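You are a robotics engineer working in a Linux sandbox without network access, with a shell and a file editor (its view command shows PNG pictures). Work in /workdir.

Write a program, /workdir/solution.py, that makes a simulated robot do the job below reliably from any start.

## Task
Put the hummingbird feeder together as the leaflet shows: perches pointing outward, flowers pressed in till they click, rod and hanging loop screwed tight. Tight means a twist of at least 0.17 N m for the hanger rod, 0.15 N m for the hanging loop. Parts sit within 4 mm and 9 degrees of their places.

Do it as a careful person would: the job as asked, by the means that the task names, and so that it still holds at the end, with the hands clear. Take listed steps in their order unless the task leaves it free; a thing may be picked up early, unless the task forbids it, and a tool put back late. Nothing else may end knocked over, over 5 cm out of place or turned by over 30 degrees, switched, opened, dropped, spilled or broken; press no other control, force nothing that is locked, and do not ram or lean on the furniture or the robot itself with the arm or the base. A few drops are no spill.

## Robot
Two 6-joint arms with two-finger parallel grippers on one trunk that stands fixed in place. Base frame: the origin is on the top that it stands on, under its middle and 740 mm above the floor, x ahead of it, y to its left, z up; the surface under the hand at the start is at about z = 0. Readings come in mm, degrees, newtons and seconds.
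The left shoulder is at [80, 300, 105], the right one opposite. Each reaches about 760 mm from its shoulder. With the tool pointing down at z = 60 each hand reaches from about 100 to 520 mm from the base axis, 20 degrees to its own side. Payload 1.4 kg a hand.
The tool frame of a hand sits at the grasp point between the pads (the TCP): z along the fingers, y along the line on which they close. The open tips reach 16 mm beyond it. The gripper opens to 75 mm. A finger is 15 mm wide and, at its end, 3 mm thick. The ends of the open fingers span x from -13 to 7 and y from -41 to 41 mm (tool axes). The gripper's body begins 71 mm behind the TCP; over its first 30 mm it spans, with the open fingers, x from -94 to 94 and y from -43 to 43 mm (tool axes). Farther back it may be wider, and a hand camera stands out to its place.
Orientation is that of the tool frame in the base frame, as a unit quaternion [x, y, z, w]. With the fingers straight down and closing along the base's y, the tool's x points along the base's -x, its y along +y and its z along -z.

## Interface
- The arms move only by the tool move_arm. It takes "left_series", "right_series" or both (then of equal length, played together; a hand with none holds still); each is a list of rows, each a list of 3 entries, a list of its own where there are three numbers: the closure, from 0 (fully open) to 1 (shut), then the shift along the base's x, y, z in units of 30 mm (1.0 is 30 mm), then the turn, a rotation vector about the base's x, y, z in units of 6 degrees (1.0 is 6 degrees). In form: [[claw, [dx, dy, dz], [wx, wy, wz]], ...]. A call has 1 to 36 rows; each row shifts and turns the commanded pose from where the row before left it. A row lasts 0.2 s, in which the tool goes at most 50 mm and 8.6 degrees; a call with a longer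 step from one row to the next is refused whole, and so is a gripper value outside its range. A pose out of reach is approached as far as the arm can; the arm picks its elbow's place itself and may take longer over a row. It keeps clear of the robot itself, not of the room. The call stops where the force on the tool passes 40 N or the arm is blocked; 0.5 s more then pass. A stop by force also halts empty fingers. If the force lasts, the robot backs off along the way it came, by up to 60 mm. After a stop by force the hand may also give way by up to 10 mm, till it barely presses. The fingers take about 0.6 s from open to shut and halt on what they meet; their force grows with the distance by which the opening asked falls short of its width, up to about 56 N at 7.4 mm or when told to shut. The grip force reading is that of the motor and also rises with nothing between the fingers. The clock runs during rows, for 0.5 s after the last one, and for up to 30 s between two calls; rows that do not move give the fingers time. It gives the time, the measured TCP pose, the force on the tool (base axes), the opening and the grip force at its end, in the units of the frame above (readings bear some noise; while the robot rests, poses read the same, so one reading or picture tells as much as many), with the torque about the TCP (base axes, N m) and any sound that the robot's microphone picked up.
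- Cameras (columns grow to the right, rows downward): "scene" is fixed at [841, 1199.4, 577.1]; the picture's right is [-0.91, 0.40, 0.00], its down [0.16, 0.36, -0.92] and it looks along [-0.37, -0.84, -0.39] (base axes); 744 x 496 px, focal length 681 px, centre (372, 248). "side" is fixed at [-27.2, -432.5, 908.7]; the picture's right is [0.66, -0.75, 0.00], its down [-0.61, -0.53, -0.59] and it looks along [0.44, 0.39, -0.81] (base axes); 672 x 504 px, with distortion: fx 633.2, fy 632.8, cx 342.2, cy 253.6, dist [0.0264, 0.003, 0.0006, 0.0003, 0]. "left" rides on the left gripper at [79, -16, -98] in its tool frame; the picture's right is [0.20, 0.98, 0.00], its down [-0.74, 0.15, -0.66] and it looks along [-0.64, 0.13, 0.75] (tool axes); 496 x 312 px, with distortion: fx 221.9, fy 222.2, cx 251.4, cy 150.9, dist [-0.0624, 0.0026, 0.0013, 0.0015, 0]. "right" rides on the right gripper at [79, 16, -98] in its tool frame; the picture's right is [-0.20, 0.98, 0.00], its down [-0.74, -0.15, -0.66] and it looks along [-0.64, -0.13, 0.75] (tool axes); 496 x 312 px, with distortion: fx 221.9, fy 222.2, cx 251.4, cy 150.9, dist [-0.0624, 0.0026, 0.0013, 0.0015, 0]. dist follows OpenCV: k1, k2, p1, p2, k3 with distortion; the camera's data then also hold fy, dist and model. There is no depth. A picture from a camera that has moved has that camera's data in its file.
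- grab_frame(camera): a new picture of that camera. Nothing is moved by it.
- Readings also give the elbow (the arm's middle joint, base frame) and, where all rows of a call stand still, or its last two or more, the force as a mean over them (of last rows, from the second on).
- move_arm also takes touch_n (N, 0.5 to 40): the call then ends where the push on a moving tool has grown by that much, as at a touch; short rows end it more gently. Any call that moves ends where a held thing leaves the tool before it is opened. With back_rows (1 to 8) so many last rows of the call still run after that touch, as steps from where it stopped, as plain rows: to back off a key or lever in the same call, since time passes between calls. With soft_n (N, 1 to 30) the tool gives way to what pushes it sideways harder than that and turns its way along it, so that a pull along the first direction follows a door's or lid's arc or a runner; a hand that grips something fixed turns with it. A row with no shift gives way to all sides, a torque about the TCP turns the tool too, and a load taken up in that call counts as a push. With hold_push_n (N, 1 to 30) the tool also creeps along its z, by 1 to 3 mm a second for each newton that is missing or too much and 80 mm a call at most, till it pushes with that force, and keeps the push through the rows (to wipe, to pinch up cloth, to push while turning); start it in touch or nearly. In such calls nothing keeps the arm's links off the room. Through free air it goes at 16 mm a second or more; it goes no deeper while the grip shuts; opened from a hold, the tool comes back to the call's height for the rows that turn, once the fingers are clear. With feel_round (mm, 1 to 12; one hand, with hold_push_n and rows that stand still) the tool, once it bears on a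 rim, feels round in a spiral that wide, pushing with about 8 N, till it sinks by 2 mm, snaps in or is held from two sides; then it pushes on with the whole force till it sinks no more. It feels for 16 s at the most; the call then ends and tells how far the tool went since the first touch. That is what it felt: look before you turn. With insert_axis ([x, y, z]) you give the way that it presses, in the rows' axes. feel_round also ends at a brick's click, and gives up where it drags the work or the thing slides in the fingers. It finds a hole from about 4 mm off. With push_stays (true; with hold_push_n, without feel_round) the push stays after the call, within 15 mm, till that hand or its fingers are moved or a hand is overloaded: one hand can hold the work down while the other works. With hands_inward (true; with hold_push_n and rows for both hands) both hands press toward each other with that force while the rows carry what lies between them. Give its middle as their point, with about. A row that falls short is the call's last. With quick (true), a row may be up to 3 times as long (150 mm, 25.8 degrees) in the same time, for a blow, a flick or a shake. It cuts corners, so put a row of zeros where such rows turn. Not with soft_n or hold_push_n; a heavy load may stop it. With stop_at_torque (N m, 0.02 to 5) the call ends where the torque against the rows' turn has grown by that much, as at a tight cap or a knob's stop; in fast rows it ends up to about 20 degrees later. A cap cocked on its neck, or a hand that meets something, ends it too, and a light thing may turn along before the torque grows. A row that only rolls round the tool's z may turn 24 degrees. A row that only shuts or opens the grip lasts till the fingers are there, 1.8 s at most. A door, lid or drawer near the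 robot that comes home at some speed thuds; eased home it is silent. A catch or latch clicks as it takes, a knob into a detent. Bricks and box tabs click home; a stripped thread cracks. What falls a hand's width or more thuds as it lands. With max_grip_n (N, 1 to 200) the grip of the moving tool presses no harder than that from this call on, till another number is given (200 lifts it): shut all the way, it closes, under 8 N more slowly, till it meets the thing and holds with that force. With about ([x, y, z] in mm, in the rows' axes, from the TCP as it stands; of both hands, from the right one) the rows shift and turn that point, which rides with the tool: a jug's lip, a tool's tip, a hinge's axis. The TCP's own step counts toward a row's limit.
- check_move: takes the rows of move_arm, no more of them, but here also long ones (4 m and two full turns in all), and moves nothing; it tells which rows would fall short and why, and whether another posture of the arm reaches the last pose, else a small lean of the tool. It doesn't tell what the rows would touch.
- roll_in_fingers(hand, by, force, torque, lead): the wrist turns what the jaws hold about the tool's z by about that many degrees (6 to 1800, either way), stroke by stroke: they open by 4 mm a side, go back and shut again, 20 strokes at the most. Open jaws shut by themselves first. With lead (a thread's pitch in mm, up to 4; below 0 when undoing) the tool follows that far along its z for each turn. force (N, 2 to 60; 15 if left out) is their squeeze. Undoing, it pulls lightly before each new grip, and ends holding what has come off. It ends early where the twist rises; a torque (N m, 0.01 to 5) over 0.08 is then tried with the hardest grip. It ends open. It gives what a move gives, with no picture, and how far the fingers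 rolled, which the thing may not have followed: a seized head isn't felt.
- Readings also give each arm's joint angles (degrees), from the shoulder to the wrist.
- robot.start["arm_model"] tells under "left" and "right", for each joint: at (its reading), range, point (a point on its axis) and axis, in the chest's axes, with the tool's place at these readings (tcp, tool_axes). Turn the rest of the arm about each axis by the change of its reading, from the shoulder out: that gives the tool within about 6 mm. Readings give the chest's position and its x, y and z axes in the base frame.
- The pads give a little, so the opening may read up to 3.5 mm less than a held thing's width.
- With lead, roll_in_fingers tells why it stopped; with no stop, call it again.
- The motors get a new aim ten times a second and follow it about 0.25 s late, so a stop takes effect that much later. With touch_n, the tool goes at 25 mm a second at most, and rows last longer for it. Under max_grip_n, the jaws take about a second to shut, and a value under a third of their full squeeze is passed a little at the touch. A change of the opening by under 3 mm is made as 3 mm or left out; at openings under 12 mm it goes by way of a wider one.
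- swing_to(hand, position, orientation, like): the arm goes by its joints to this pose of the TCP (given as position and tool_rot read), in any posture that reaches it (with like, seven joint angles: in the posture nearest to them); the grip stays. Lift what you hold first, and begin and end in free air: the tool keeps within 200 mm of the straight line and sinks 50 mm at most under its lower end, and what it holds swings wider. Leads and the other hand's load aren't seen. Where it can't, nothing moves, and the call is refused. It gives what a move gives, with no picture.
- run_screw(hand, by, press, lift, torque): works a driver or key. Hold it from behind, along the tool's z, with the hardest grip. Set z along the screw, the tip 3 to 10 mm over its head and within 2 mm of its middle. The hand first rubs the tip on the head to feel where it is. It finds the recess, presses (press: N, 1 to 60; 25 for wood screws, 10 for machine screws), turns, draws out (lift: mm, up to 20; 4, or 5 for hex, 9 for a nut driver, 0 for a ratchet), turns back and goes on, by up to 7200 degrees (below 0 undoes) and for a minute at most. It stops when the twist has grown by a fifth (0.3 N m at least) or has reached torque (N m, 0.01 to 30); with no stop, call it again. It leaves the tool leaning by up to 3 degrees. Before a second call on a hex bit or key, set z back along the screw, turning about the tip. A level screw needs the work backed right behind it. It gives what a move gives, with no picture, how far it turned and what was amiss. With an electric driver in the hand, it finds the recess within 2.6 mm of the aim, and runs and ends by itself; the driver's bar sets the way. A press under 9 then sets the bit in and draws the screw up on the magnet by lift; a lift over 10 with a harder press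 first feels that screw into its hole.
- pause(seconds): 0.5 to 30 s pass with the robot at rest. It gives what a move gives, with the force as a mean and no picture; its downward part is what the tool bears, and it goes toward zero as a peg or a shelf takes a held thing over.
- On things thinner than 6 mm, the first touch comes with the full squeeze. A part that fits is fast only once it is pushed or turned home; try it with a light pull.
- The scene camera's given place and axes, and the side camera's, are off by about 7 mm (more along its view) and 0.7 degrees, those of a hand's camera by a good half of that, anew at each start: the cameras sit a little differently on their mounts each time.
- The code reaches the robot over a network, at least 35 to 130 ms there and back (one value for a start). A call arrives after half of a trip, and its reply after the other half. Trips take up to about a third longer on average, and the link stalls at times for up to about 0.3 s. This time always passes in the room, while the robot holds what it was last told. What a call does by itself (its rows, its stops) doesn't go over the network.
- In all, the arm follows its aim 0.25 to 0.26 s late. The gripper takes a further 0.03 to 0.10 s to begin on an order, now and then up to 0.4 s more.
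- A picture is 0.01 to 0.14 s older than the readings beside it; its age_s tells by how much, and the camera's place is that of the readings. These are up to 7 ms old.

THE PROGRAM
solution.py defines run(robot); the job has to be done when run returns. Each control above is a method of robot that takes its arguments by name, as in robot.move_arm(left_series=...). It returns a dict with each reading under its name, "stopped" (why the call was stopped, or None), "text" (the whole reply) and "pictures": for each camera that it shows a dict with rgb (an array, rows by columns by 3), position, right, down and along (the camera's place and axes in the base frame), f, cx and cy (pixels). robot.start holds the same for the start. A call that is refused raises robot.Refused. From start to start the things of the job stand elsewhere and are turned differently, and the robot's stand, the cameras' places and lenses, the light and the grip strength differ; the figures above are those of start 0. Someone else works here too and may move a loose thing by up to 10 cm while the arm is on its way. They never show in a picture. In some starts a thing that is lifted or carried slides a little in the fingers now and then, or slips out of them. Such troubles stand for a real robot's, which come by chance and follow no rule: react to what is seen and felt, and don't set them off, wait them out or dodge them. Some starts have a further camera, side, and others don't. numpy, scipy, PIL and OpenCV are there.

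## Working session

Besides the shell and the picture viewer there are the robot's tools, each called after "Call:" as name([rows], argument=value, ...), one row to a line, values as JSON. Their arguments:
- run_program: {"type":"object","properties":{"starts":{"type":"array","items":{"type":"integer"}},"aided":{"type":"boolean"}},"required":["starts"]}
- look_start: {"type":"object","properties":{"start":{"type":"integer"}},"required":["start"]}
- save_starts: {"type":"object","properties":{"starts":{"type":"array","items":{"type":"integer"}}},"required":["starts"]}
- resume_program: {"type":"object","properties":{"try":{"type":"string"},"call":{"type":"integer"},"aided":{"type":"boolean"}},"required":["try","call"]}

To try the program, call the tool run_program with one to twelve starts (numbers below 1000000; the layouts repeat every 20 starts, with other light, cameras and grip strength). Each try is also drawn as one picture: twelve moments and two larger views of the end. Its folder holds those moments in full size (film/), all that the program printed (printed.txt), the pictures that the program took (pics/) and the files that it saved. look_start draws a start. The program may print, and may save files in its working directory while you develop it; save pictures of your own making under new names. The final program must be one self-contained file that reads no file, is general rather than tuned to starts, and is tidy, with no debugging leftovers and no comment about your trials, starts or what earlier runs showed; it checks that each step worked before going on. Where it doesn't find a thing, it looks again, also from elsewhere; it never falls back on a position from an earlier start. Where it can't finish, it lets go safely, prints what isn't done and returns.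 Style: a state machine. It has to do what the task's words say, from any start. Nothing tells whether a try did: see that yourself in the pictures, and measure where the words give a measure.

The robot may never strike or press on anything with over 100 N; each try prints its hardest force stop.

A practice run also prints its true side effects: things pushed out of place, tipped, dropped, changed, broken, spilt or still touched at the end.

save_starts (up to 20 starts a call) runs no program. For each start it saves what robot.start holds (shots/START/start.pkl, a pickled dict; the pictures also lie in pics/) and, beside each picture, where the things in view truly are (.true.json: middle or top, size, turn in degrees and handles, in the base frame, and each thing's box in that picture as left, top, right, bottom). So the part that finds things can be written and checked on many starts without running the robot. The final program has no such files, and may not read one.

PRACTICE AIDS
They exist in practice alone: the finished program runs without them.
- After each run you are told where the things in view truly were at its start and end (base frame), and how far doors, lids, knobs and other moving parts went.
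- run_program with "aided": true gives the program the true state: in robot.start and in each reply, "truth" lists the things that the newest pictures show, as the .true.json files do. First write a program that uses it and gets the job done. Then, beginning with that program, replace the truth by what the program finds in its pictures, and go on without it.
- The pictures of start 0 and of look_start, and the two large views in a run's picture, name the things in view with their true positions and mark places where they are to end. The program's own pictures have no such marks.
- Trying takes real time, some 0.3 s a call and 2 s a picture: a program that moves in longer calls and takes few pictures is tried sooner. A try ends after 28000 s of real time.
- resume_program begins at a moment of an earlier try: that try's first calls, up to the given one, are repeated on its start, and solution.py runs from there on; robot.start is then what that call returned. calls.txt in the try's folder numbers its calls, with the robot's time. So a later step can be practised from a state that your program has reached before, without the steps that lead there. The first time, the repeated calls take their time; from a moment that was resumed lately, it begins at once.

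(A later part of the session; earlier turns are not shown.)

View /workdir/runs/069_start325/film.png

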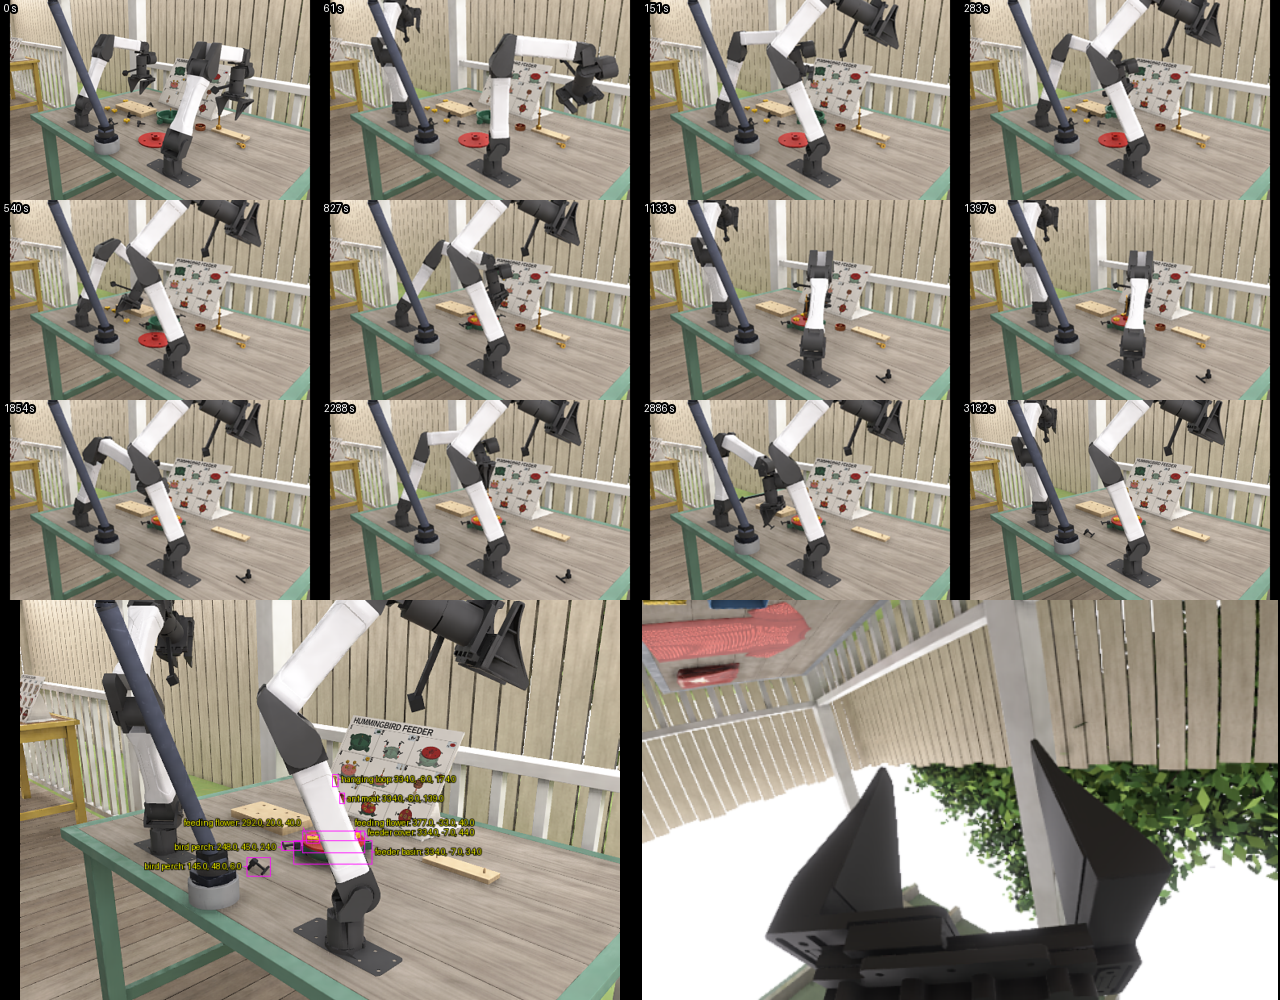

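```bash
cd /workdir/runs/069_start325 && python - <<'E'
import cv2,glob,os,numpy as np
P=sorted([x for x in glob.glob('pics/*.png') if int(os.path.basename(x).split('_')[0])>0],key=lambda x:int(os.path.basename(x).split('_')[0]))
G=[int(l.split()[0]) for l in open('calls.txt') if 'grab_frame' in l][-len(P):]
L=[]
for n in (408,422,425,433,440,444):
    im=cv2.imread(P[G.index(n)]);im=cv2.resize(im,None,fx=1.5,fy=1.5);cv2.putText(im,str(n),(4,14),0,.6,(0,0,255),2);L.append(im)
cv2.imwrite('/workdir/tmp/o.png',np.vstack([np.hstack(L[i:i+2]) for i in (0,2,4)]))
E
```

```text
(no output)
```

View /workdir/tmp/o.png

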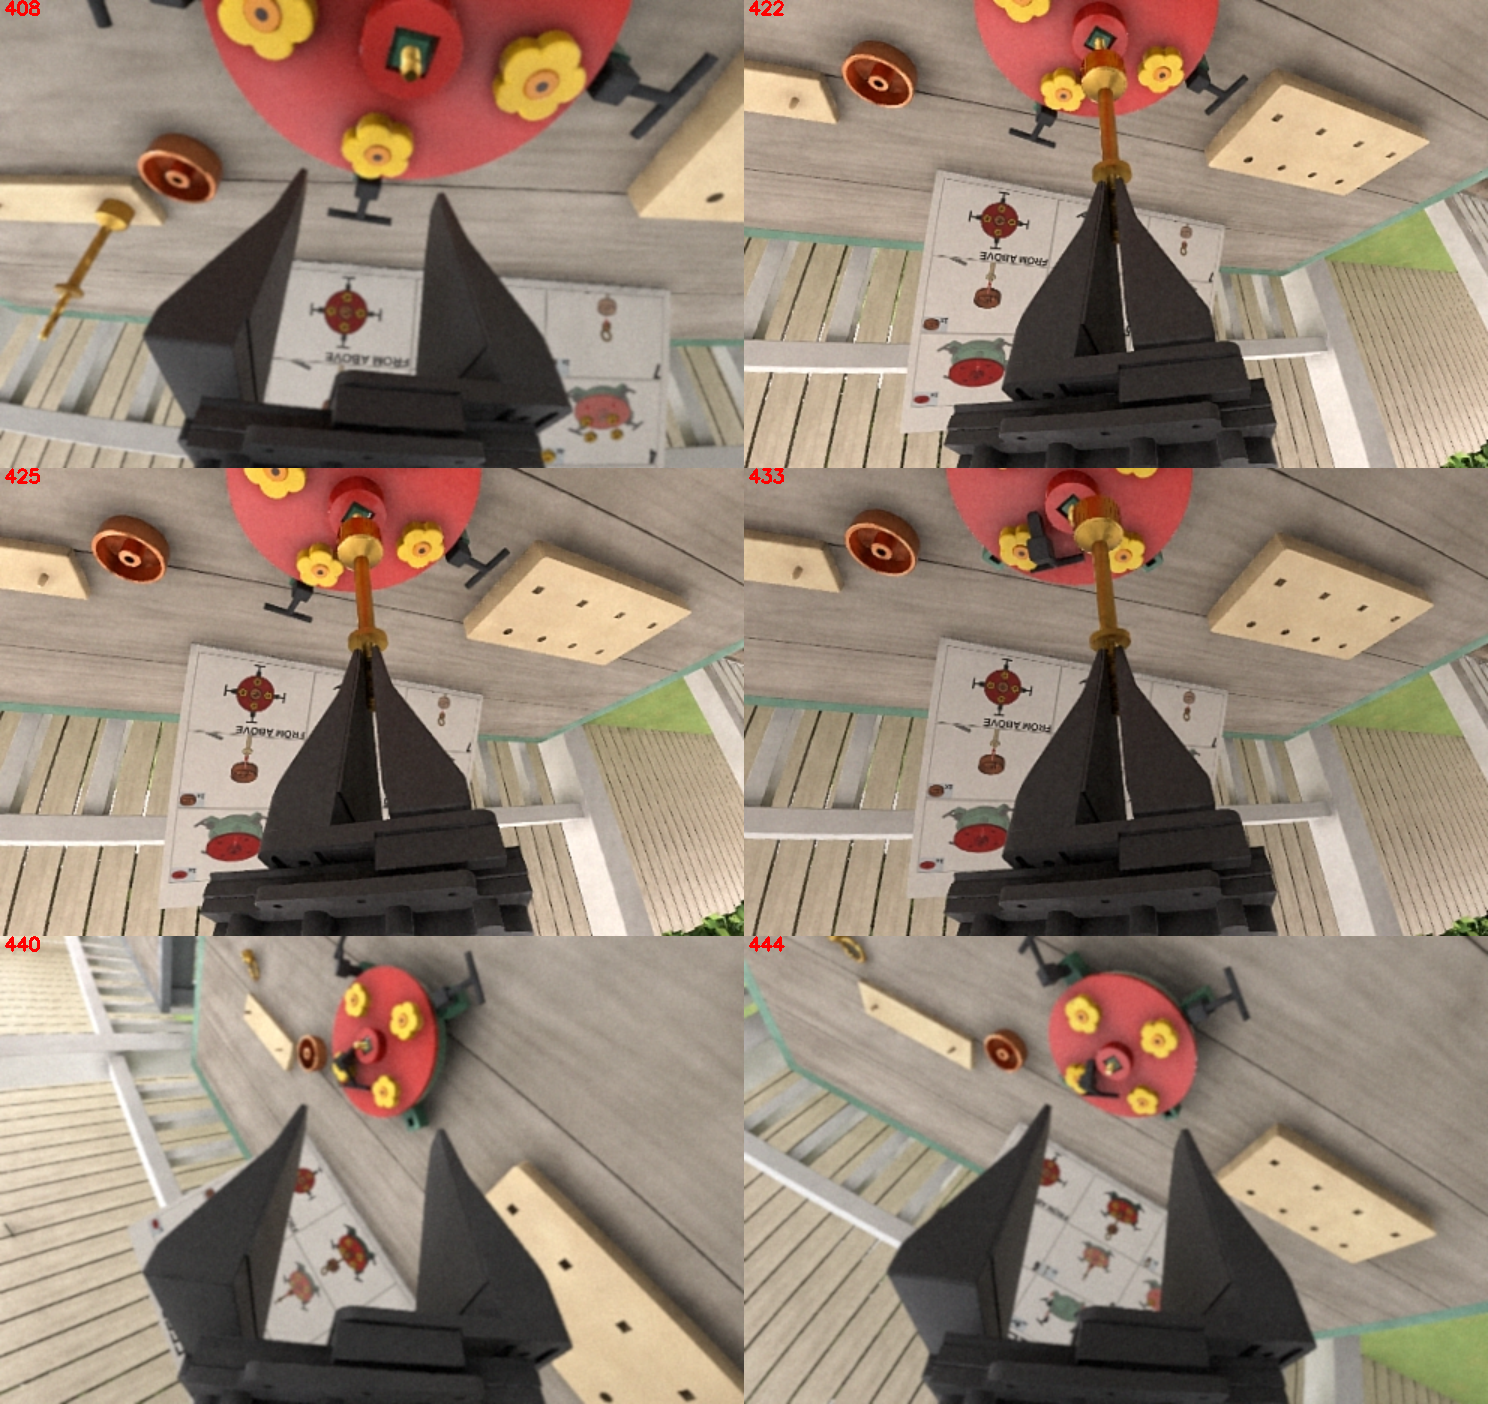

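```bash
cd /workdir/runs/069_start321 && python - <<'E'
import cv2,glob,os,numpy as np
P=sorted([x for x in glob.glob('pics/*.png') if int(os.path.basename(x).split('_')[0])>0],key=lambda x:int(os.path.basename(x).split('_')[0]))
G=[int(l.split()[0]) for l in open('calls.txt') if 'grab_frame' in l][-len(P):]
L=[]
for n in (297,321,340,376,378,380,382,399):
    im=cv2.imread(P[G.index(n)]);im=cv2.resize(im,None,fx=1.4,fy=1.4);cv2.putText(im,str(n),(4,14),0,.6,(0,0,255),2);L.append(im)
cv2.imwrite('/workdir/tmp/o.png',np.vstack([np.hstack(L[i:i+2]) for i in (0,2,4,6)]))
E
grep -n "truth" log.txt | tail; cat /workdir/tmp/x_flower.py
```

```text
30:  truth [249.0, -42.0, 34.0] 97.0 0 mine [249.3 -41.9  34.4] 
66:  truth [261.0, -141.0, 24.0] -83.0 3 mine [ 261.6 -141.1   25. ] 
98:  truth [349.0, -30.0, 24.0] 7.0 3 mine [349.  -29.3  25.3] 
134:  truth [150.0, -53.0, 24.0] -174.0 3 mine [149.8 -52.4  24.9] 
153:  truth [146.0, 70.0, 6.0] -2.0 37 mine [144.1  68.   11. ] 
236:  truth [237.0, 58.0, 24.0] 97.0 3 mine [236.2  58.4  24.4] 
272:  truth [249.0, -42.0, 44.0] -82.0 0 mine [247.8 -41.4  44.8] 
365:  truth [299.0, -37.0, 41.0] 27.0 0 mine [299.6 -36.1  40.4] 
683:  truth [361.0, -224.0, 11.0] 145.0 0 mine [ 358.6 -223.3   12.5] 
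import h
from h import *
def script(job,robot):
    job.mute=job.presses=0;job.arms[0].clicks,job.arms[1].clicks=3,0;job.feeder.unclicked=0
    for a in job.arms: a.take(robot.start);a.aim=a.read.copy();a.resync()
    T=robot.grab_frame(camera='scene')['truth']
    b=[t for t in T if 'basin' in t['name']][0]
    job.feeder.move_to(pose(rz(b['yaw']*DEG),(*b['centre'][:2],0)))
    Feeder.sight=lambda *a,**k:True
    job.inspected=True;Job.begin=lambda s:s.decide
    job.run()
```

View /workdir/tmp/o.png

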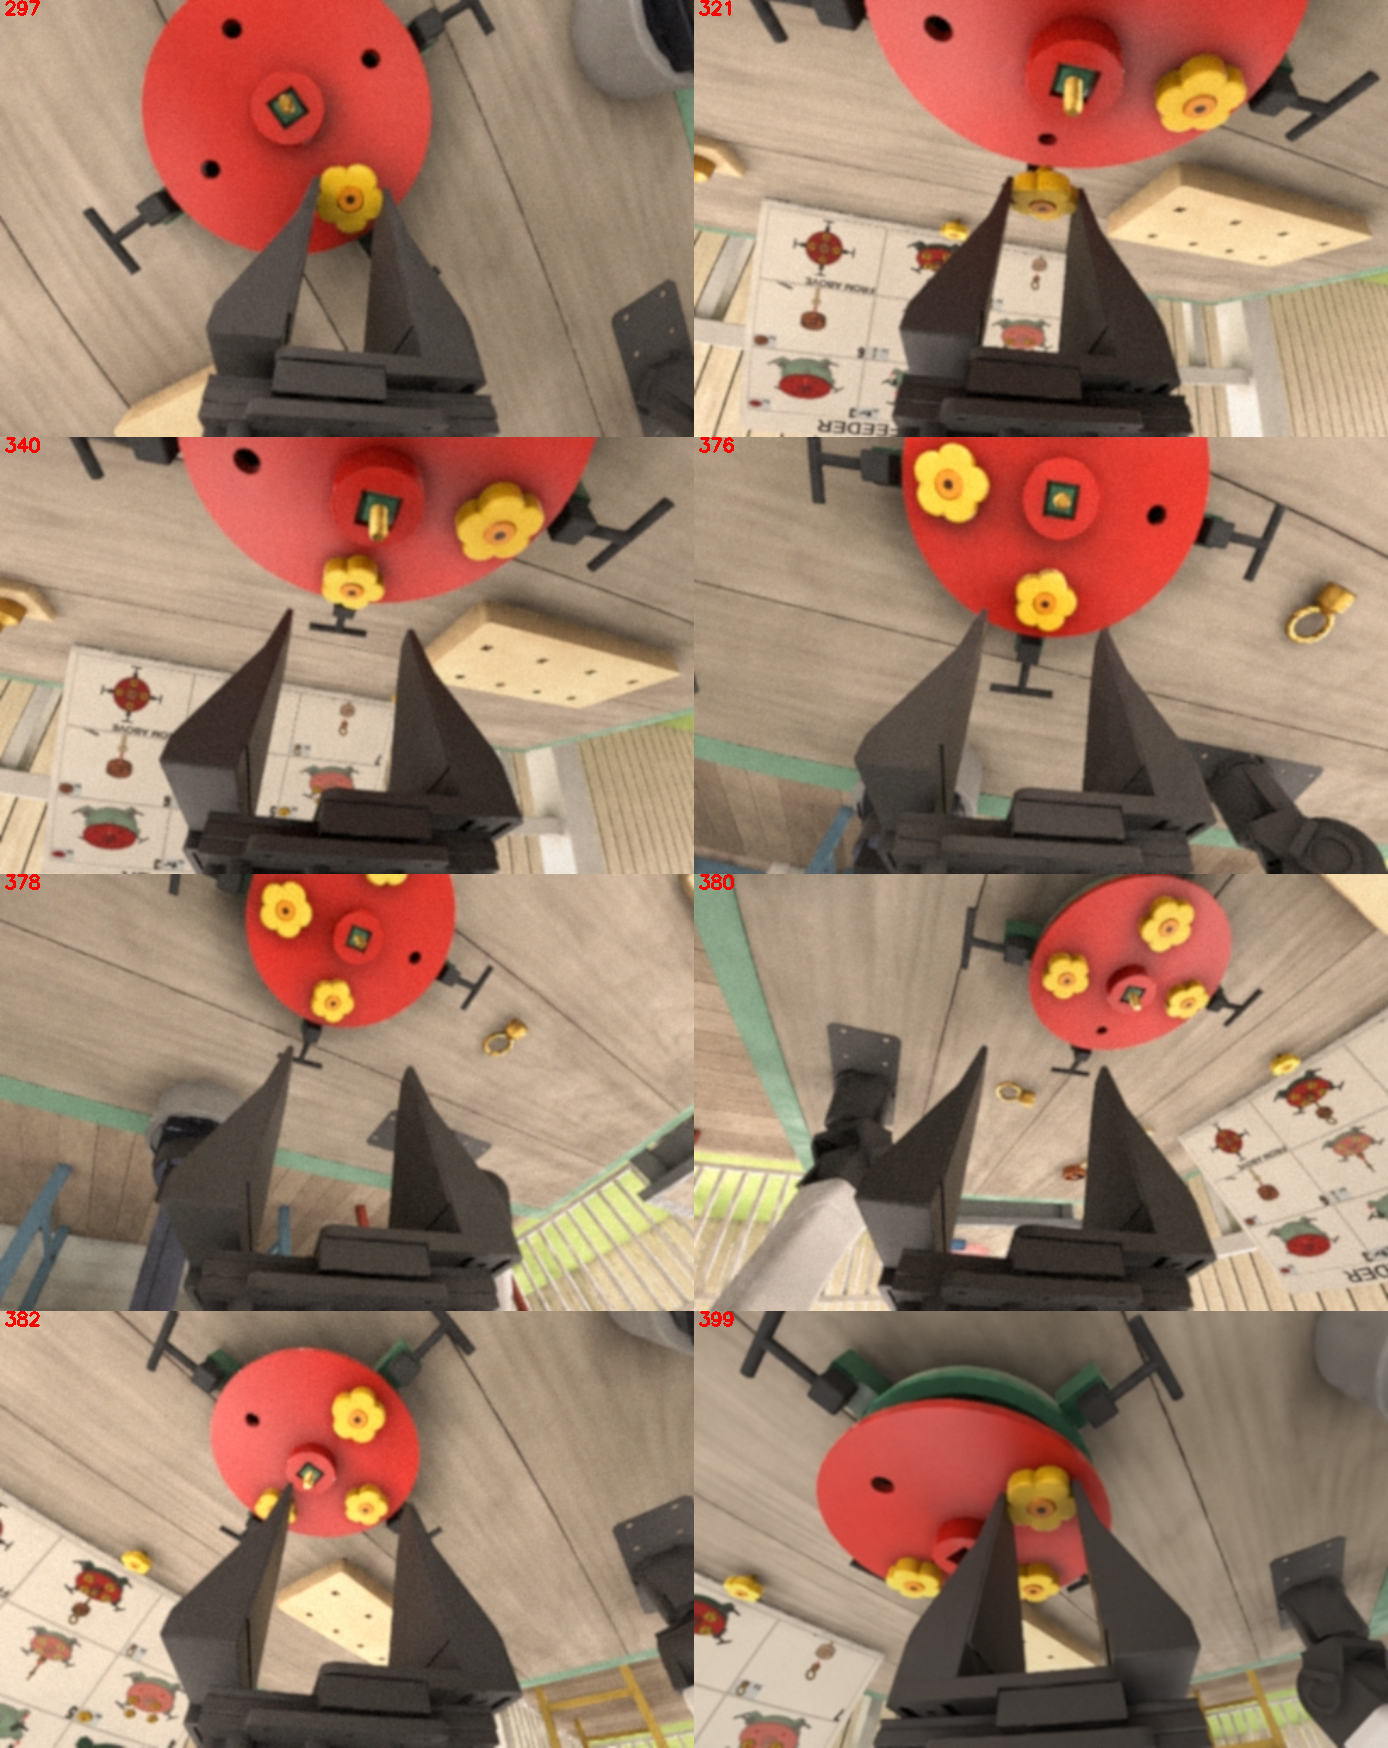

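```bash
cd /workdir && grep -H "passed its limit" runs/*/log.txt | grep STOP | cut -c1-170; echo; grep -H "passed its limit" runs/*/printed.txt | cut -c1-170 | tail -20; echo; grep -l "rod 1 is on" runs/*/printed.txt | wc -l; grep -H "does not sit" runs/0[4-9]*/printed.txt | cut -c1-150
```

```text
runs/044_start5/log.txt:  STOP stopped in row 3 (right hand): the force on the tool passed its limit at 155 N (the readings are from after the stop); the commanded pose i
runs/046_start5/log.txt:  STOP stopped in row 1 (right hand): the force on the tool passed its limit at 334 N (the readings are from after the stop); the commanded pose i
runs/069_start325/log.txt:  STOP stopped in row 5 (right hand): the force on the tool passed its limit at 99 N (the readings are from ([0.2, 1.0, 0.0], [0.0, -0.03, -0.02

runs/008_start0/printed.txt:STOP stopped in row 3 (left hand): the force on the tool passed its limit at 43 N (the readings are from after the stop); the commanded pose i
runs/008_start0/printed.txt:EXTRA left {'stops so far': '1, the hardest at 43 N', 'stopped in row 3 (left hand)': 'the force on the tool passed its limit at 43 N (the rea
runs/008_start0/printed.txt:STOP stopped in row 2 (right hand): the force on the tool passed its limit at 46 N (the readings are from after the stop); the commanded pose 
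runs/008_start0/printed.txt:EXTRA right {'stops so far': '2, the hardest at 46 N', 'stopped in row 2 (right hand)': 'the force on the tool passed its limit at 46 N (the r
runs/008_start10/printed.txt:STOP stopped in row 3 (left hand): the force on the tool passed its limit at 47 N (the readings are from after the stop); the commanded pose 
runs/008_start10/printed.txt:EXTRA left {'stops so far': '1, the hardest at 47 N', 'stopped in row 3 (left hand)': 'the force on the tool passed its limit at 47 N (the re
runs/008_start10/printed.txt:STOP stopped in row 3 (right hand): the force on the tool passed its limit at 46 N (the readings are from after the stop); the commanded pose
runs/008_start10/printed.txt:EXTRA right {'stops so far': '2, the hardest at 47 N', 'stopped in row 3 (right hand)': 'the force on the tool passed its limit at 46 N (the 
runs/008_start15/printed.txt:STOP stopped in row 3 (right hand): the force on the tool passed its limit at 45 N (the readings are from after the stop); the commanded pose
runs/008_start15/printed.txt:EXTRA right {'stops so far': '1, the hardest at 45 N', 'stopped in row 3 (right hand)': 'the force on the tool passed its limit at 45 N (the 
runs/008_start35/printed.txt:STOP stopped in row 3 (right hand): the force on the tool passed its limit at 45 N (the readings are from after the stop); the commanded pose
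runs/008_start35/printed.txt:EXTRA right {'stops so far': '1, the hardest at 45 N', 'stopped in row 3 (right hand)': 'the force on the tool passed its limit at 45 N (the 
runs/008_start6/printed.txt:STOP stopped in row 3 (right hand): the force on the tool passed its limit at 42 N (the readings are from after the stop); the commanded pose 
runs/008_start6/printed.txt:EXTRA right {'stops so far': '1, the hardest at 42 N', 'stopped in row 3 (right hand)': 'the force on the tool passed its limit at 42 N (the r
runs/044_start5/printed.txt:tighten: the right arm was stopped: stopped in row 3 (right hand): the force on the tool passed its limit at 155 N (the readings are from afte
runs/046_start5/printed.txt:dev.Trouble: the right arm was stopped: stopped in row 1 (right hand): the force on the tool passed its limit at 334 N (the readings are from 
runs/069_start325/printed.txt:enter: the right arm was stopped: stopped in row 5 (right hand): the force on the tool passed its limit at 99 N (the readings are from after

78
runs/042_start0/printed.txt:check_part: the loop does not sit in its place
runs/044_start4/printed.txt:check_part: the loop does not sit in its place
runs/044_start5/printed.txt:inspect: the perch does not sit in its place
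runs/052_start42/printed.txt:check_part: the moat does not sit in its place
runs/069_start321/printed.txt:check_part: the flower does not sit in its place
runs/069_start325/printed.txt:inspect: the perch does not sit in its place
runs/069_start329/printed.txt:inspect: the flower does not sit in its place
```

```bash
cd /workdir && cat tmp/ed.py; cat tmp/x_twist.py; cat tmp/drops.py; cat src/p15_parts.py; sed -n 1,40p src/p30_body.py
```

```text
def sub(p,*pairs):
    p='/workdir/src/'+p;import glob;p=glob.glob(p+'*')[0];s=open(p).read()
    for a,b in zip(pairs[::2],pairs[1::2]):
        assert s.count(a)==1,(s.count(a),a)
        s=s.replace(a,b)
    open(p,'w').write(s)
def body(p,start,end,new):
    import glob;p=glob.glob('/workdir/src/'+p+'*')[0];s=open(p).read()
    a=s.index(start);b=s.index(end,a+1) if end else len(s)
    open(p,'w').write(s[:a]+new+s[b:])
import h
from h import *
def script(job,robot):
    def ang():
        robot.grab_frame(camera='scene');return yaws(robot)
    def P(*a): log('X',*a)
    P('at stall',ang())
    job.tighten();P('after tighten',ang())
    job.feeder.parts(ROD)[0].tight=False;job.home=True
    def draw(steps,press=10):
        job.take_thread();stroke=job.stroke;arm=stroke.arm
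        mid=(stroke.first+stroke.last)/2+20*DEG
        s=np.sign(steps[0]);job.swing(mid-s*6*DEG,still=0);job.swing(mid)
        P('open hand',arm.felt[5]);job.grip_thread(200);arm.press(press);P('gripped',arm.felt[5],ang())
        at=mid
        for d in steps:
            at+=d*DEG;job.swing(at,step=2,free=False,still=0);m=arm.felt[5];P('%.0f hand %.0f Mz %.2f'%((at-mid)/DEG,(stroke.now()-mid)/DEG,m),ang())
        arm.press(0);arm.grip(40);P('released',ang());job.back_off(arm)
    draw([3]*18);draw([-3]*26);draw([-3]*10)
# dev only: lets go of a carried part on purpose, to practise the recovery
from h import *
PLAN={}
def install(robot,plan=None):
    s=int(os.getcwd().split('start')[-1]);todo=dict(plan or PLAN.get(s,{}))
    _follow=Arm.follow;_travel=Arm.travel;inside=[0]
    def travel(arm,corners):
        inside[0]=1
        try: _travel(arm,corners)
        finally: inside[0]=0
    def follow(arm,path,*a,**k):
        if inside[0] and arm.load is not None and arm.load.kind.name in todo and CUR[0]=='line_up':
            share=todo.pop(arm.load.kind.name);P=arm.tools(np.array(path))[:,:3,3]
            d=np.r_[0,np.cumsum(np.linalg.norm(np.diff(P,axis=0),axis=1))]
            n=int(np.searchsorted(d,share*d[-1] if share<=1 else d[-1]-share))+1
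            _follow(arm,path[:n]);sq=arm.squeeze;arm.grip(min(arm.width+25,75));arm.grip(0,sq)
            robot.grab_frame(camera='scene');log('  LETGO',arm.load.kind.name,share,arm.pose[:3,3].round(),[(t['centre'],t['tilt']) for t in robot.truth if KN.get(t['name']) is arm.load.kind])
            raise Trouble('let go on purpose')
        return _follow(arm,path,*a,**k)
    Arm.follow=follow;Arm.travel=travel
PLAN.update({
 101:dict(rod=0.0,perch=1.0),
 102:dict(rod=0.5,flower=1.0),
 103:dict(rod=1.0,perch=70),
 104:dict(cover=0.5,moat=1.0,loop=1.0),
 105:dict(cover=1.0,flower=40,moat=50),
 106:dict(cover=80,moat=0.5,loop=40),
})
PLAN.update({
 107:dict(rod=0.6,perch=1.0,flower=1.0),
 108:dict(rod=30,moat=70,loop=70),
})
# ---------------------------------------------------------------- the parts (mm, each standing on z = 0)
SOCKET_R, SOCKET_Z, PORT_R, RIM_Z = 86.1, 25.9, 50.1, 34.1


def make_basin():
    bowl = lathe([(56, 0), (64, 7.4), (71.1, 29), (71.1, RIM_Z), (63.3, RIM_Z), (63.5, 7.8)], GREEN, 40)
    socket = [rect(SOCKET_R - 4.3, SOCKET_R + 4.3, -4.3, 4.3, z) for z in (SOCKET_Z, 10)]
    lug = loft([rect(64, 94.7, -8.85, 8.85, z) for z in (8, SOCKET_Z)] + socket, GREEN)
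    return bowl + fourfold(lug) + box(-7, 7, -7, 7, 2, 51.6, GREEN) + lathe([(2.85, 50), (2.85, 66.5), (2, 67.3)], BRASS, 12)


def make_cover():
    rings = [circle(74.5, 0, 40), circle(74.5, 5.7, 40), circle(16.8, 5.7, 40), circle(16.8, 19.4, 40), square(14.7, 19.4, 40), square(14.7, 0, 40)]
    return loft(rings, RED, True) + fourfold(lathe([(4.8, 5.2), (4.8, 5.73)], HOLE, 12).at(shift(PORT_R)))


def make_flower():
    a = np.arange(40) * 9 * DEG
    off = wrap(a, 72 * DEG)
    r = 8.26 * np.cos(off) + np.sqrt(8.0 ** 2 - (8.26 * np.sin(off)) ** 2)
    petals = loft([np.c_[r * np.cos(a), r * np.sin(a), 0 * a + z] for z in (11.9, 20.3)], YELLOW)
    return petals + lathe([(2.8, 0), (4, 3.5), (4, 13)], YELLOW, 12) + lathe([(5.7, 19), (5.7, 20.7)], ORANGE, 12)


def make_perch():
    peg = loft([rect(-s, s, -s, s, z) for s, z in ((2.7, 0), (4.0, 3.2), (4.0, 18))], BLACK)
    arm = lathe([(2.85, 0), (2.85, 32)], BLACK, 10).at(pose(ry(np.pi / 2), (0, 0, 25.9)))
    bar = lathe([(2.85, -21), (2.85, 21)], BLACK, 10).at(pose(rx(np.pi / 2), (32, 0, 25.9)))
    return peg + box(-6.55, 6.55, -6.65, 6.65, 17.3, 30.5, BLACK) + arm + bar


def make_moat():
    return lathe([(22.7, 0), (24.7, 1.8), (24.7, 19.6), (21.7, 19.6), (21.9, 3.5), (7.1, 3.5), (7.1, 19.5), (3.1, 19.5), (3.1, 0)], COPPER, 28, True)


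def make_rod():
    return lathe([(12.1, 0), (12.1, 14.4), (3.75, 20.8), (3.75, 71.6), (8.85, 71.6), (8.85, 74.7), (2.75, 74.7), (2.75, 106.2)], BRASS, 16)


def make_loop():
    a = np.arange(8) * np.pi / 4
    ring = lathe(list(zip(13.65 + 2.55 * np.cos(a), 2.55 * np.sin(a))), BRASS, 16, True).at(pose(rx(np.pi / 2), (0, 0, 32.4)))
    return lathe([(3.1, 10), (3.1, 0), (9.85, 0), (9.85, 13.6), (3.4, 19.8)], BRASS, 16) + ring


# ---------------------------------------------------------------- the arms' geometry
SIDES = {"left": 1, "right": -1}
LOWEST = np.array([-148, -88, 2, -88, -88, -118]) * DEG
HIGHEST = np.array([148, 118, 175, 88, 88, 118]) * DEG
WRIST_TO_TCP = np.array([44.0, 0.0, 166.2])
FOREARM, FOREARM_BEND = np.hypot(60, 245), np.arctan2(60, 245)
WIDEST, FINGERTIP = 75.0, np.array([1.2, 0.0, 16.0])

# A finger in slices along the tool's z: z, back edge, front edge, inner face, outer face.
FINGER_SLICES = np.array([[-55, -82, 6.8, 4.0, 23.0], [-48, -64, 6.7, 3.2, 21.8], [-33, -46.2, 6.7, 2.0, 15.7],
                          [-18, -33.5, 6.9, 1.2, 8.7], [-3, -18.8, 6.4, 0.0, 5.6], [8, -9.7, 6.4, 0.0, 3.9],
                          [13, -4.9, 6.6, 0.0, 2.5], [14, -2.2, 4.5, 0.0, 2.0]])


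def spins(axis, angles):
    """A stack of rotations about one axis of the frame."""
    i, j = (axis + 1) % 3, (axis + 2) % 3
    T = np.tile(np.eye(4), (len(angles), 1, 1))
    T[:, i, i] = T[:, j, j] = np.cos(angles)
    T[:, j, i] = np.sin(angles)
    T[:, i, j] = -T[:, j, i]
    return T


def link_frames(side, Q):
    """Frames of the upper arm, forearm, wrist, wrist's end and tool for rows of joint angles."""
    a, b, c, d, e, f = np.atleast_2d(Q).T
    upper = shift(60, 300 * side) @ spins(2, a) @ shift(20, 0, 105) @ spins(1, b)
    fore = upper @ shift(z=264) @ spins(1, c)
    wrist = fore @ shift(-60, 0, 245) @ spins(1, d)
    end = wrist @ shift(z=74) @ spins(0, -e)
    return upper, fore, wrist, end, end @ spins(2, f) @ shift(*WRIST_TO_TCP)


def forward(side, q):
    return link_frames(side, q)[-1][0]


def inverse(side, T):
    """Joint angles for a tool pose or a stack of them; NaN where the arm is too short."""
```

```bash
cd /workdir && cat tmp/replay.py; sed -n 150,319p src/p20_view.py; tail -30 runs/069_start325/log.txt | cut -c1-200
```

```text
# offline: rebuild logged views
from h import *
from PIL import Image
def view_of(run,n,job):
    rec=[r for r in pickle.load(open(f'/workdir/runs/{run}/vrec.pkl','rb')) if r['n']==n][0]
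    arm=[a for a in job.arms if a.side==rec['side']][0];mate=job.world.other(arm)
    P=sorted([x for x in glob.glob(f'/workdir/runs/{run}/pics/*.png') if int(os.path.basename(x).split('_')[0])>0],key=lambda x:int(os.path.basename(x).split('_')[0]))
    G=[int(l.split()[0]) for l in open(f'/workdir/runs/{run}/calls.txt') if 'grab_frame' in l][-len(P):];f=P[G.index(n)];assert arm.name in f
    pic=json.load(open(f[:-4]+'.json'));pic['rgb']=np.array(Image.open(f).convert('RGB'))
    v=View(pic);v.arm,v.bent,v.opening,v.mate,v.white=arm,rec['bent'],rec['opening'],rec['mate'],rec['white']
    for a,b in ((arm,rec['bent']),(mate,rec['mate'])):
        for _ in range(3): a.read=a.read+b-a.bent
    arm.width=rec['opening'];v.n=n
    return job.world.frame(v)
def views_in(run,a,b): return [r['n'] for r in pickle.load(open(f'/workdir/runs/{run}/vrec.pkl','rb')) if a<=r['n']<=b]
def job_of(run,name): return load_job(Mock(int(run.split('start')[1])%20),f'/workdir/runs/{run}/st/{name}.pkl')
        facing = ((mesh.N @ C[:3, :3].T) * V[mesh.F[:, 0]]).sum(1) < 0
        a, b = V[E[:, 0]], V[E[:, 1]]
        shown = np.where(facing[f1] == facing[f2], sharp & facing[f1], convex)
        shown = np.flatnonzero(shown & (np.minimum(a[:, 2], b[:, 2]) > 15))
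        pa, pb = view.pixels(a[shown]), view.pixels(b[shown])
        length = np.linalg.norm(pb - pa, axis=1) * (view.inside(pa, -40) | view.inside(pb, -40))
        ends = np.cumsum(length)
        total = ends[-1] if len(ends) else 0.0
        self.spacing = max(1.5, total / most)
        along = np.arange(self.spacing / 2, total, self.spacing)
        k = np.searchsorted(ends, along)
        t = (1 - (ends[k] - along) / length[k])[:, None]
        P = a[shown[k]] * (1 - t) + b[shown[k]] * t
        self.pixel = view.pixels(P)
        tangent = unit(view.pixels(P + 0.3 * unit(b[shown[k]] - a[shown[k]])) - self.pixel)
        self.normal = np.c_[tangent[:, 1], -tangent[:, 0]]
        self.point = apply(inv(C), P)
        self.inner = self.outer = np.zeros(len(P), int)
        if not len(P):
            return
        F, material, N = mesh.F, mesh.material, mesh.N @ C[:3, :3].T
        for extra in (None if others is None else others.at(inv(view.T)), view.blockers):
            if extra is not None:
                F, V = np.vstack([F, extra.F + len(V)]), np.vstack([V, extra.V])
                material, N = np.concatenate([material, extra.material]), np.vstack([N, extra.N])
        ray = P / P[:, 2:]
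        aside = np.c_[1.3 * self.normal / view.focal, np.zeros(len(P))]
        face, depth = (v.reshape(3, -1) for v in cast(V, F, np.vstack([ray, ray - aside, ray + aside])))
        flip = depth[2] < depth[1]
        self.normal[flip] *= -1
        near, far = np.where(flip, face[2], face[1]), np.where(flip, face[1], face[2])
        material = np.append(material, NOTHING)
        self.inner, self.outer = material[near], material[far]
        step = np.abs(depth[1] - depth[2]) > 0.03 * P[:, 2]
        distinct = (self.inner != self.outer) | step | ((N[near] * N[far]).sum(1) < 0.85)
        own = ((near >= 0) & (near < len(mesh.F))) | ((far >= 0) & (far < len(mesh.F)) & (self.inner != FINGER))
        self.keep((depth[0] > P[:, 2] - 0.8) & (near >= 0) & own & distinct & view.inside(self.pixel, 2))

    def keep(self, which):
        for name in ("pixel", "normal", "point", "inner", "outer"):
            setattr(self, name, getattr(self, name)[which])

    def border(self):
        """Which points part two materials that differ in colour."""
        alike = np.isin(self.inner, (BLACK, FINGER)) & np.isin(self.outer, (BLACK, FINGER))
        return (self.inner != self.outer) & ~alike


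def edge_candidates(view, outline, reach):
    """Offsets along each normal at which the picture has an edge, and how well each one suits."""
    steps = np.arange(-reach - 3, reach + 3.01, 0.5)
    line = outline.pixel[:, None] + steps[None, :, None] * outline.normal[:, None]
    beside = outline.normal[:, None, ::-1] * [1, -1]
    colour = (sample(view.rgb, line - beside) + sample(view.rgb, line) + sample(view.rgb, line + beside)) / 3
    shiny = (outline.inner == BRASS) & outline.border()
    grey = colour[shiny].mean(2, keepdims=True)
    colour[shiny] = (colour[shiny] + 8) / (grey + 8) * (0.35 * grey + 0.65 * grey.mean(1, keepdims=True))
    tint = 200 * np.clip(sample(view.tones()[2], line), -0.12, 0.04) * (outline.inner == BLACK)[:, None]
    both = np.dstack([colour, tint])
    slope = np.linalg.norm(both[:, 8:-4] + both[:, 7:-5] - both[:, 5:-7] - both[:, 4:-8], axis=2) / 2
    lightness = np.minimum(colour[:, 9:-3].mean(2), colour[:, 3:-9].mean(2))
    before, middle, after = slope[:, :-2], slope[:, 1:-1], slope[:, 2:]
    peak = (middle > before) & (middle >= after)
    offset = steps[7:-7] + 0.25 * np.clip((after - before) / (2 * middle - before - after + 1e-6), -1, 1)
    strength = (middle / (5 + 0.12 * lightness[:, 1:-1])) ** 2
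    suits = np.zeros_like(middle)
    border = outline.border()
    for inner, outer in set(zip(outline.inner, outline.outer)):
        rows = (outline.inner == inner) & (outline.outer == outer)
        mine = sample(view.chance(outer if inner == HOLE else inner), line[rows])
        low, high = (mine[:, 2:-12] + mine[:, 4:-10]) / 2, (mine[:, 12:-2] + mine[:, 10:-4]) / 2
        if inner == HOLE:
            suits[rows] = 0.8 * high
        elif outer == HOLE:
            suits[rows] = 0.8 * low
        elif border[rows][0]:
            suits[rows] = low * (1 - high) + 0.08 * low + 0.01
        else:
            suits[rows] = 0.4 * low * high
    return offset, peak * suits * strength / (1 + strength) * view.inside(line[:, 7:-7], 1)


def pixel_jacobian(view, T, outline, pivot):
    """Offsets of the outline's points along their normals, and their change with a small motion."""
    world = apply(T, outline.point)
    P = apply(inv(view.T), world)
    n = outline.normal * view.focal
    along = np.c_[n, -(n * P[:, :2]).sum(1) / P[:, 2]] / P[:, 2:] @ view.T[:3, :3].T
    offset = ((view.pixels(P) - outline.pixel) * outline.normal).sum(1)
    return offset, np.c_[along, np.cross(world - pivot, along)]


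def match(candidates, offset, blur):
    """Each point's distance to the edge that it most likely belongs to, and its weight."""
    where, suits = candidates
    miss = where - offset[:, None]
    weight = suits * np.exp(-0.5 * (miss / blur) ** 2)
    sharp = weight ** 2
    return (sharp * miss).sum(1) / (sharp.sum(1) + 1e-12), weight.sum(1) / (weight.sum(1) + 0.15)


def spread(shift_mm, turn_deg, axes=None):
    """The information matrix of a pose that is known to these tolerances along the given axes."""
    info = np.diag(1 / np.r_[np.broadcast_to(shift_mm, 3), np.broadcast_to(turn_deg, 3) * DEG] ** 2)
    frame = np.kron(np.eye(2), np.eye(3) if axes is None else axes)
    return frame @ info @ frame.T


def difference(T, prior, centre):
    return np.r_[apply(T, centre) - apply(prior, centre), rotvec(T[:3, :3] @ prior[:3, :3].T)]


class Fit:
    """A fitted pose T, with how well the pictures bear out the model's border (score, a share) and inner edges (detail)."""

    def __init__(self, T, score=0.0, detail=0.0, seen=0.0, info=None):
        self.T, self.score, self.detail, self.seen, self.info = T, score, detail, seen, info


def fit(views, mesh, T, info, others=None, reach=8, prior=None, centre=None, most=260):
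    """Moves a mesh from pose T until its edges lie on those of the pictures, which may look a little swollen or shrunk."""
    prior = T if prior is None else prior
    centre = (mesh.V.min(0) + mesh.V.max(0)) / 2 if centre is None else centre
    swell = 0.0
    for span in [r for r in (16, 8, 4) if r <= reach] + [2.5]:
        outlines = [(v, o) for v in views for o in [Outline(v, mesh, T, others, most)] if len(o.point)]
        if not outlines:
            return Fit(T)
        found = [edge_candidates(v, o, span) for v, o in outlines]
        for blur in np.geomspace(span * 0.55, max(span * 0.22, 0.6), 5):
            pivot = apply(T, centre)
            H, g = np.pad(info, (0, 1)), np.r_[-info @ difference(T, prior, centre), -swell / 0.25 ** 2]
            H[6, 6] = 1 / 0.25 ** 2
            good, count = np.zeros(2), 0.0
            for (view, outline), candidates in zip(outlines, found):
                offset, J = pixel_jacobian(view, T, outline, pivot)
                border = outline.border()
                J = np.c_[J, outline.outer == NOTHING]
                miss, weight = match(candidates, offset + swell * J[:, 6], blur)
                inner = outline.outer == outline.inner
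                inner |= np.isin(outline.inner, (HOLE, ORANGE)) | np.isin(outline.outer, (HOLE, ORANGE))
                good += outline.spacing * np.array([(weight[border] > 0.5).sum(), (weight[inner] - 0.2).sum()])
                count += outline.spacing * border.sum()
                weight = weight * min(outline.spacing / 4, 1) / (0.7 * blur) ** 2
                H += J.T @ (J * weight[:, None])
                g += J.T @ (weight * miss)
            step = np.linalg.solve(H, g)
            T, swell = moved(turned(T, rotation(step[3:6]), pivot), step[:3]), swell + step[6]
    return Fit(T, *good / max(count, 1), count, H[:6, :6] - np.outer(H[6, :6], H[6, :6]) / H[6, 6])


def best_shift(view, mesh, T, reach, others=None):
    """Slides a mesh across the picture to where its colours agree best with it."""
    outline = Outline(view, mesh, T, others, 200)
    outline.keep(outline.border() & (outline.inner != HOLE))
    if len(outline.point) < 8:
        return T
    stride = max(1.5, reach / 14)
    steps = np.arange(-reach, reach + 0.1, stride)
    shifts = np.stack(np.meshgrid(steps, steps), -1).reshape(-1, 1, 2)
    score = -0.08 * len(outline.point) * (shifts[:, 0] ** 2).sum(1) / reach ** 2
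    for material in set(outline.inner):
        rows = outline.inner == material
        at, across = outline.pixel[rows] + shifts, max(1.8, 0.8 * stride) * outline.normal[rows]
        score += (sample(view.chance(material), at - across) - sample(view.chance(material), at + across)).sum(1)
    middle = outline.pixel.mean(0)
    before, after = view.rays([middle, middle + shifts[score.argmax(), 0]]) @ view.T[:3, :3].T
    return turned(T, align(before, after), view.T[:3, 3])


  truth [144.0, 49.0, 6.0] -60.0 37 mine [145.   50.4   7. ] 
stand_back call 1453 t 3116
   grip 75 -> 75.0 g 0.1
   grip 75 -> 74.7 g 0.1
search call 1456 t 3124
take_stock call 1462 t 3137
  stock [] leads []
choose_part call 1462 t 3137
  plan perch [143.  50.   6.] [-0.61  0.01  0.79] left lay w 13.3 cost 22.7 tilts 7 9 to [133.  65.   3.]
approach call 1462 t 3137
   grip 75 -> 75.0 g 0.0
    fit perch v[1466] s 0.89 seen 234 d [ 0.5 -0.1 -0.4 -0.2  0.1  0. ]
grasp call 1466 t 3151
   grip 25 -> 25.2 g 0.0
   line err [ 1.9  1.2 -0.4] F [-0.4  0.2  1.3] 
    fit perch v[1469, 1466] s 0.92 seen 454 d [-0.4  0.3  1.3  0.3 -0.1  0.1]
   line err [1.9 0.7 0.6] F [ 0.5 -0.   1.4] 
   grip 0 -> 13.2 g 27.2
   line err [1.9 0.3 0.6] F [ 0.1 -0.2 -1.5] 
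    fit perch v[1473] s 0.99 seen 139 d [ 0.7 -0.5  0.5 -0.3 -1.3  0.1]
lay_down call 1473 t 3161
    fit perch v[1475] s 0.99 seen 140 d [ 0.3 -0.2  0.2 -0.2 -0.6  0. ]
   line err [0.4 1.2 0.7] F [0.2 0.  1. ] 
   nod to 0.0 at 1.0 F [-1.1  1.3  0.4] 
   grip 37 -> 37.2 g 0.0
  truth [145.0, 48.0, 6.0] -60.0 37 mine [146.   49.3   6.8] 
recover call 1479 t 3172
   press -0.0 F [-0.4 -1.   0. ] 
   press -0.0 F [-0.9 -1.  -1.8] 
end call 1484 t 3182 cpu 157 wall 2939 mem 481
```

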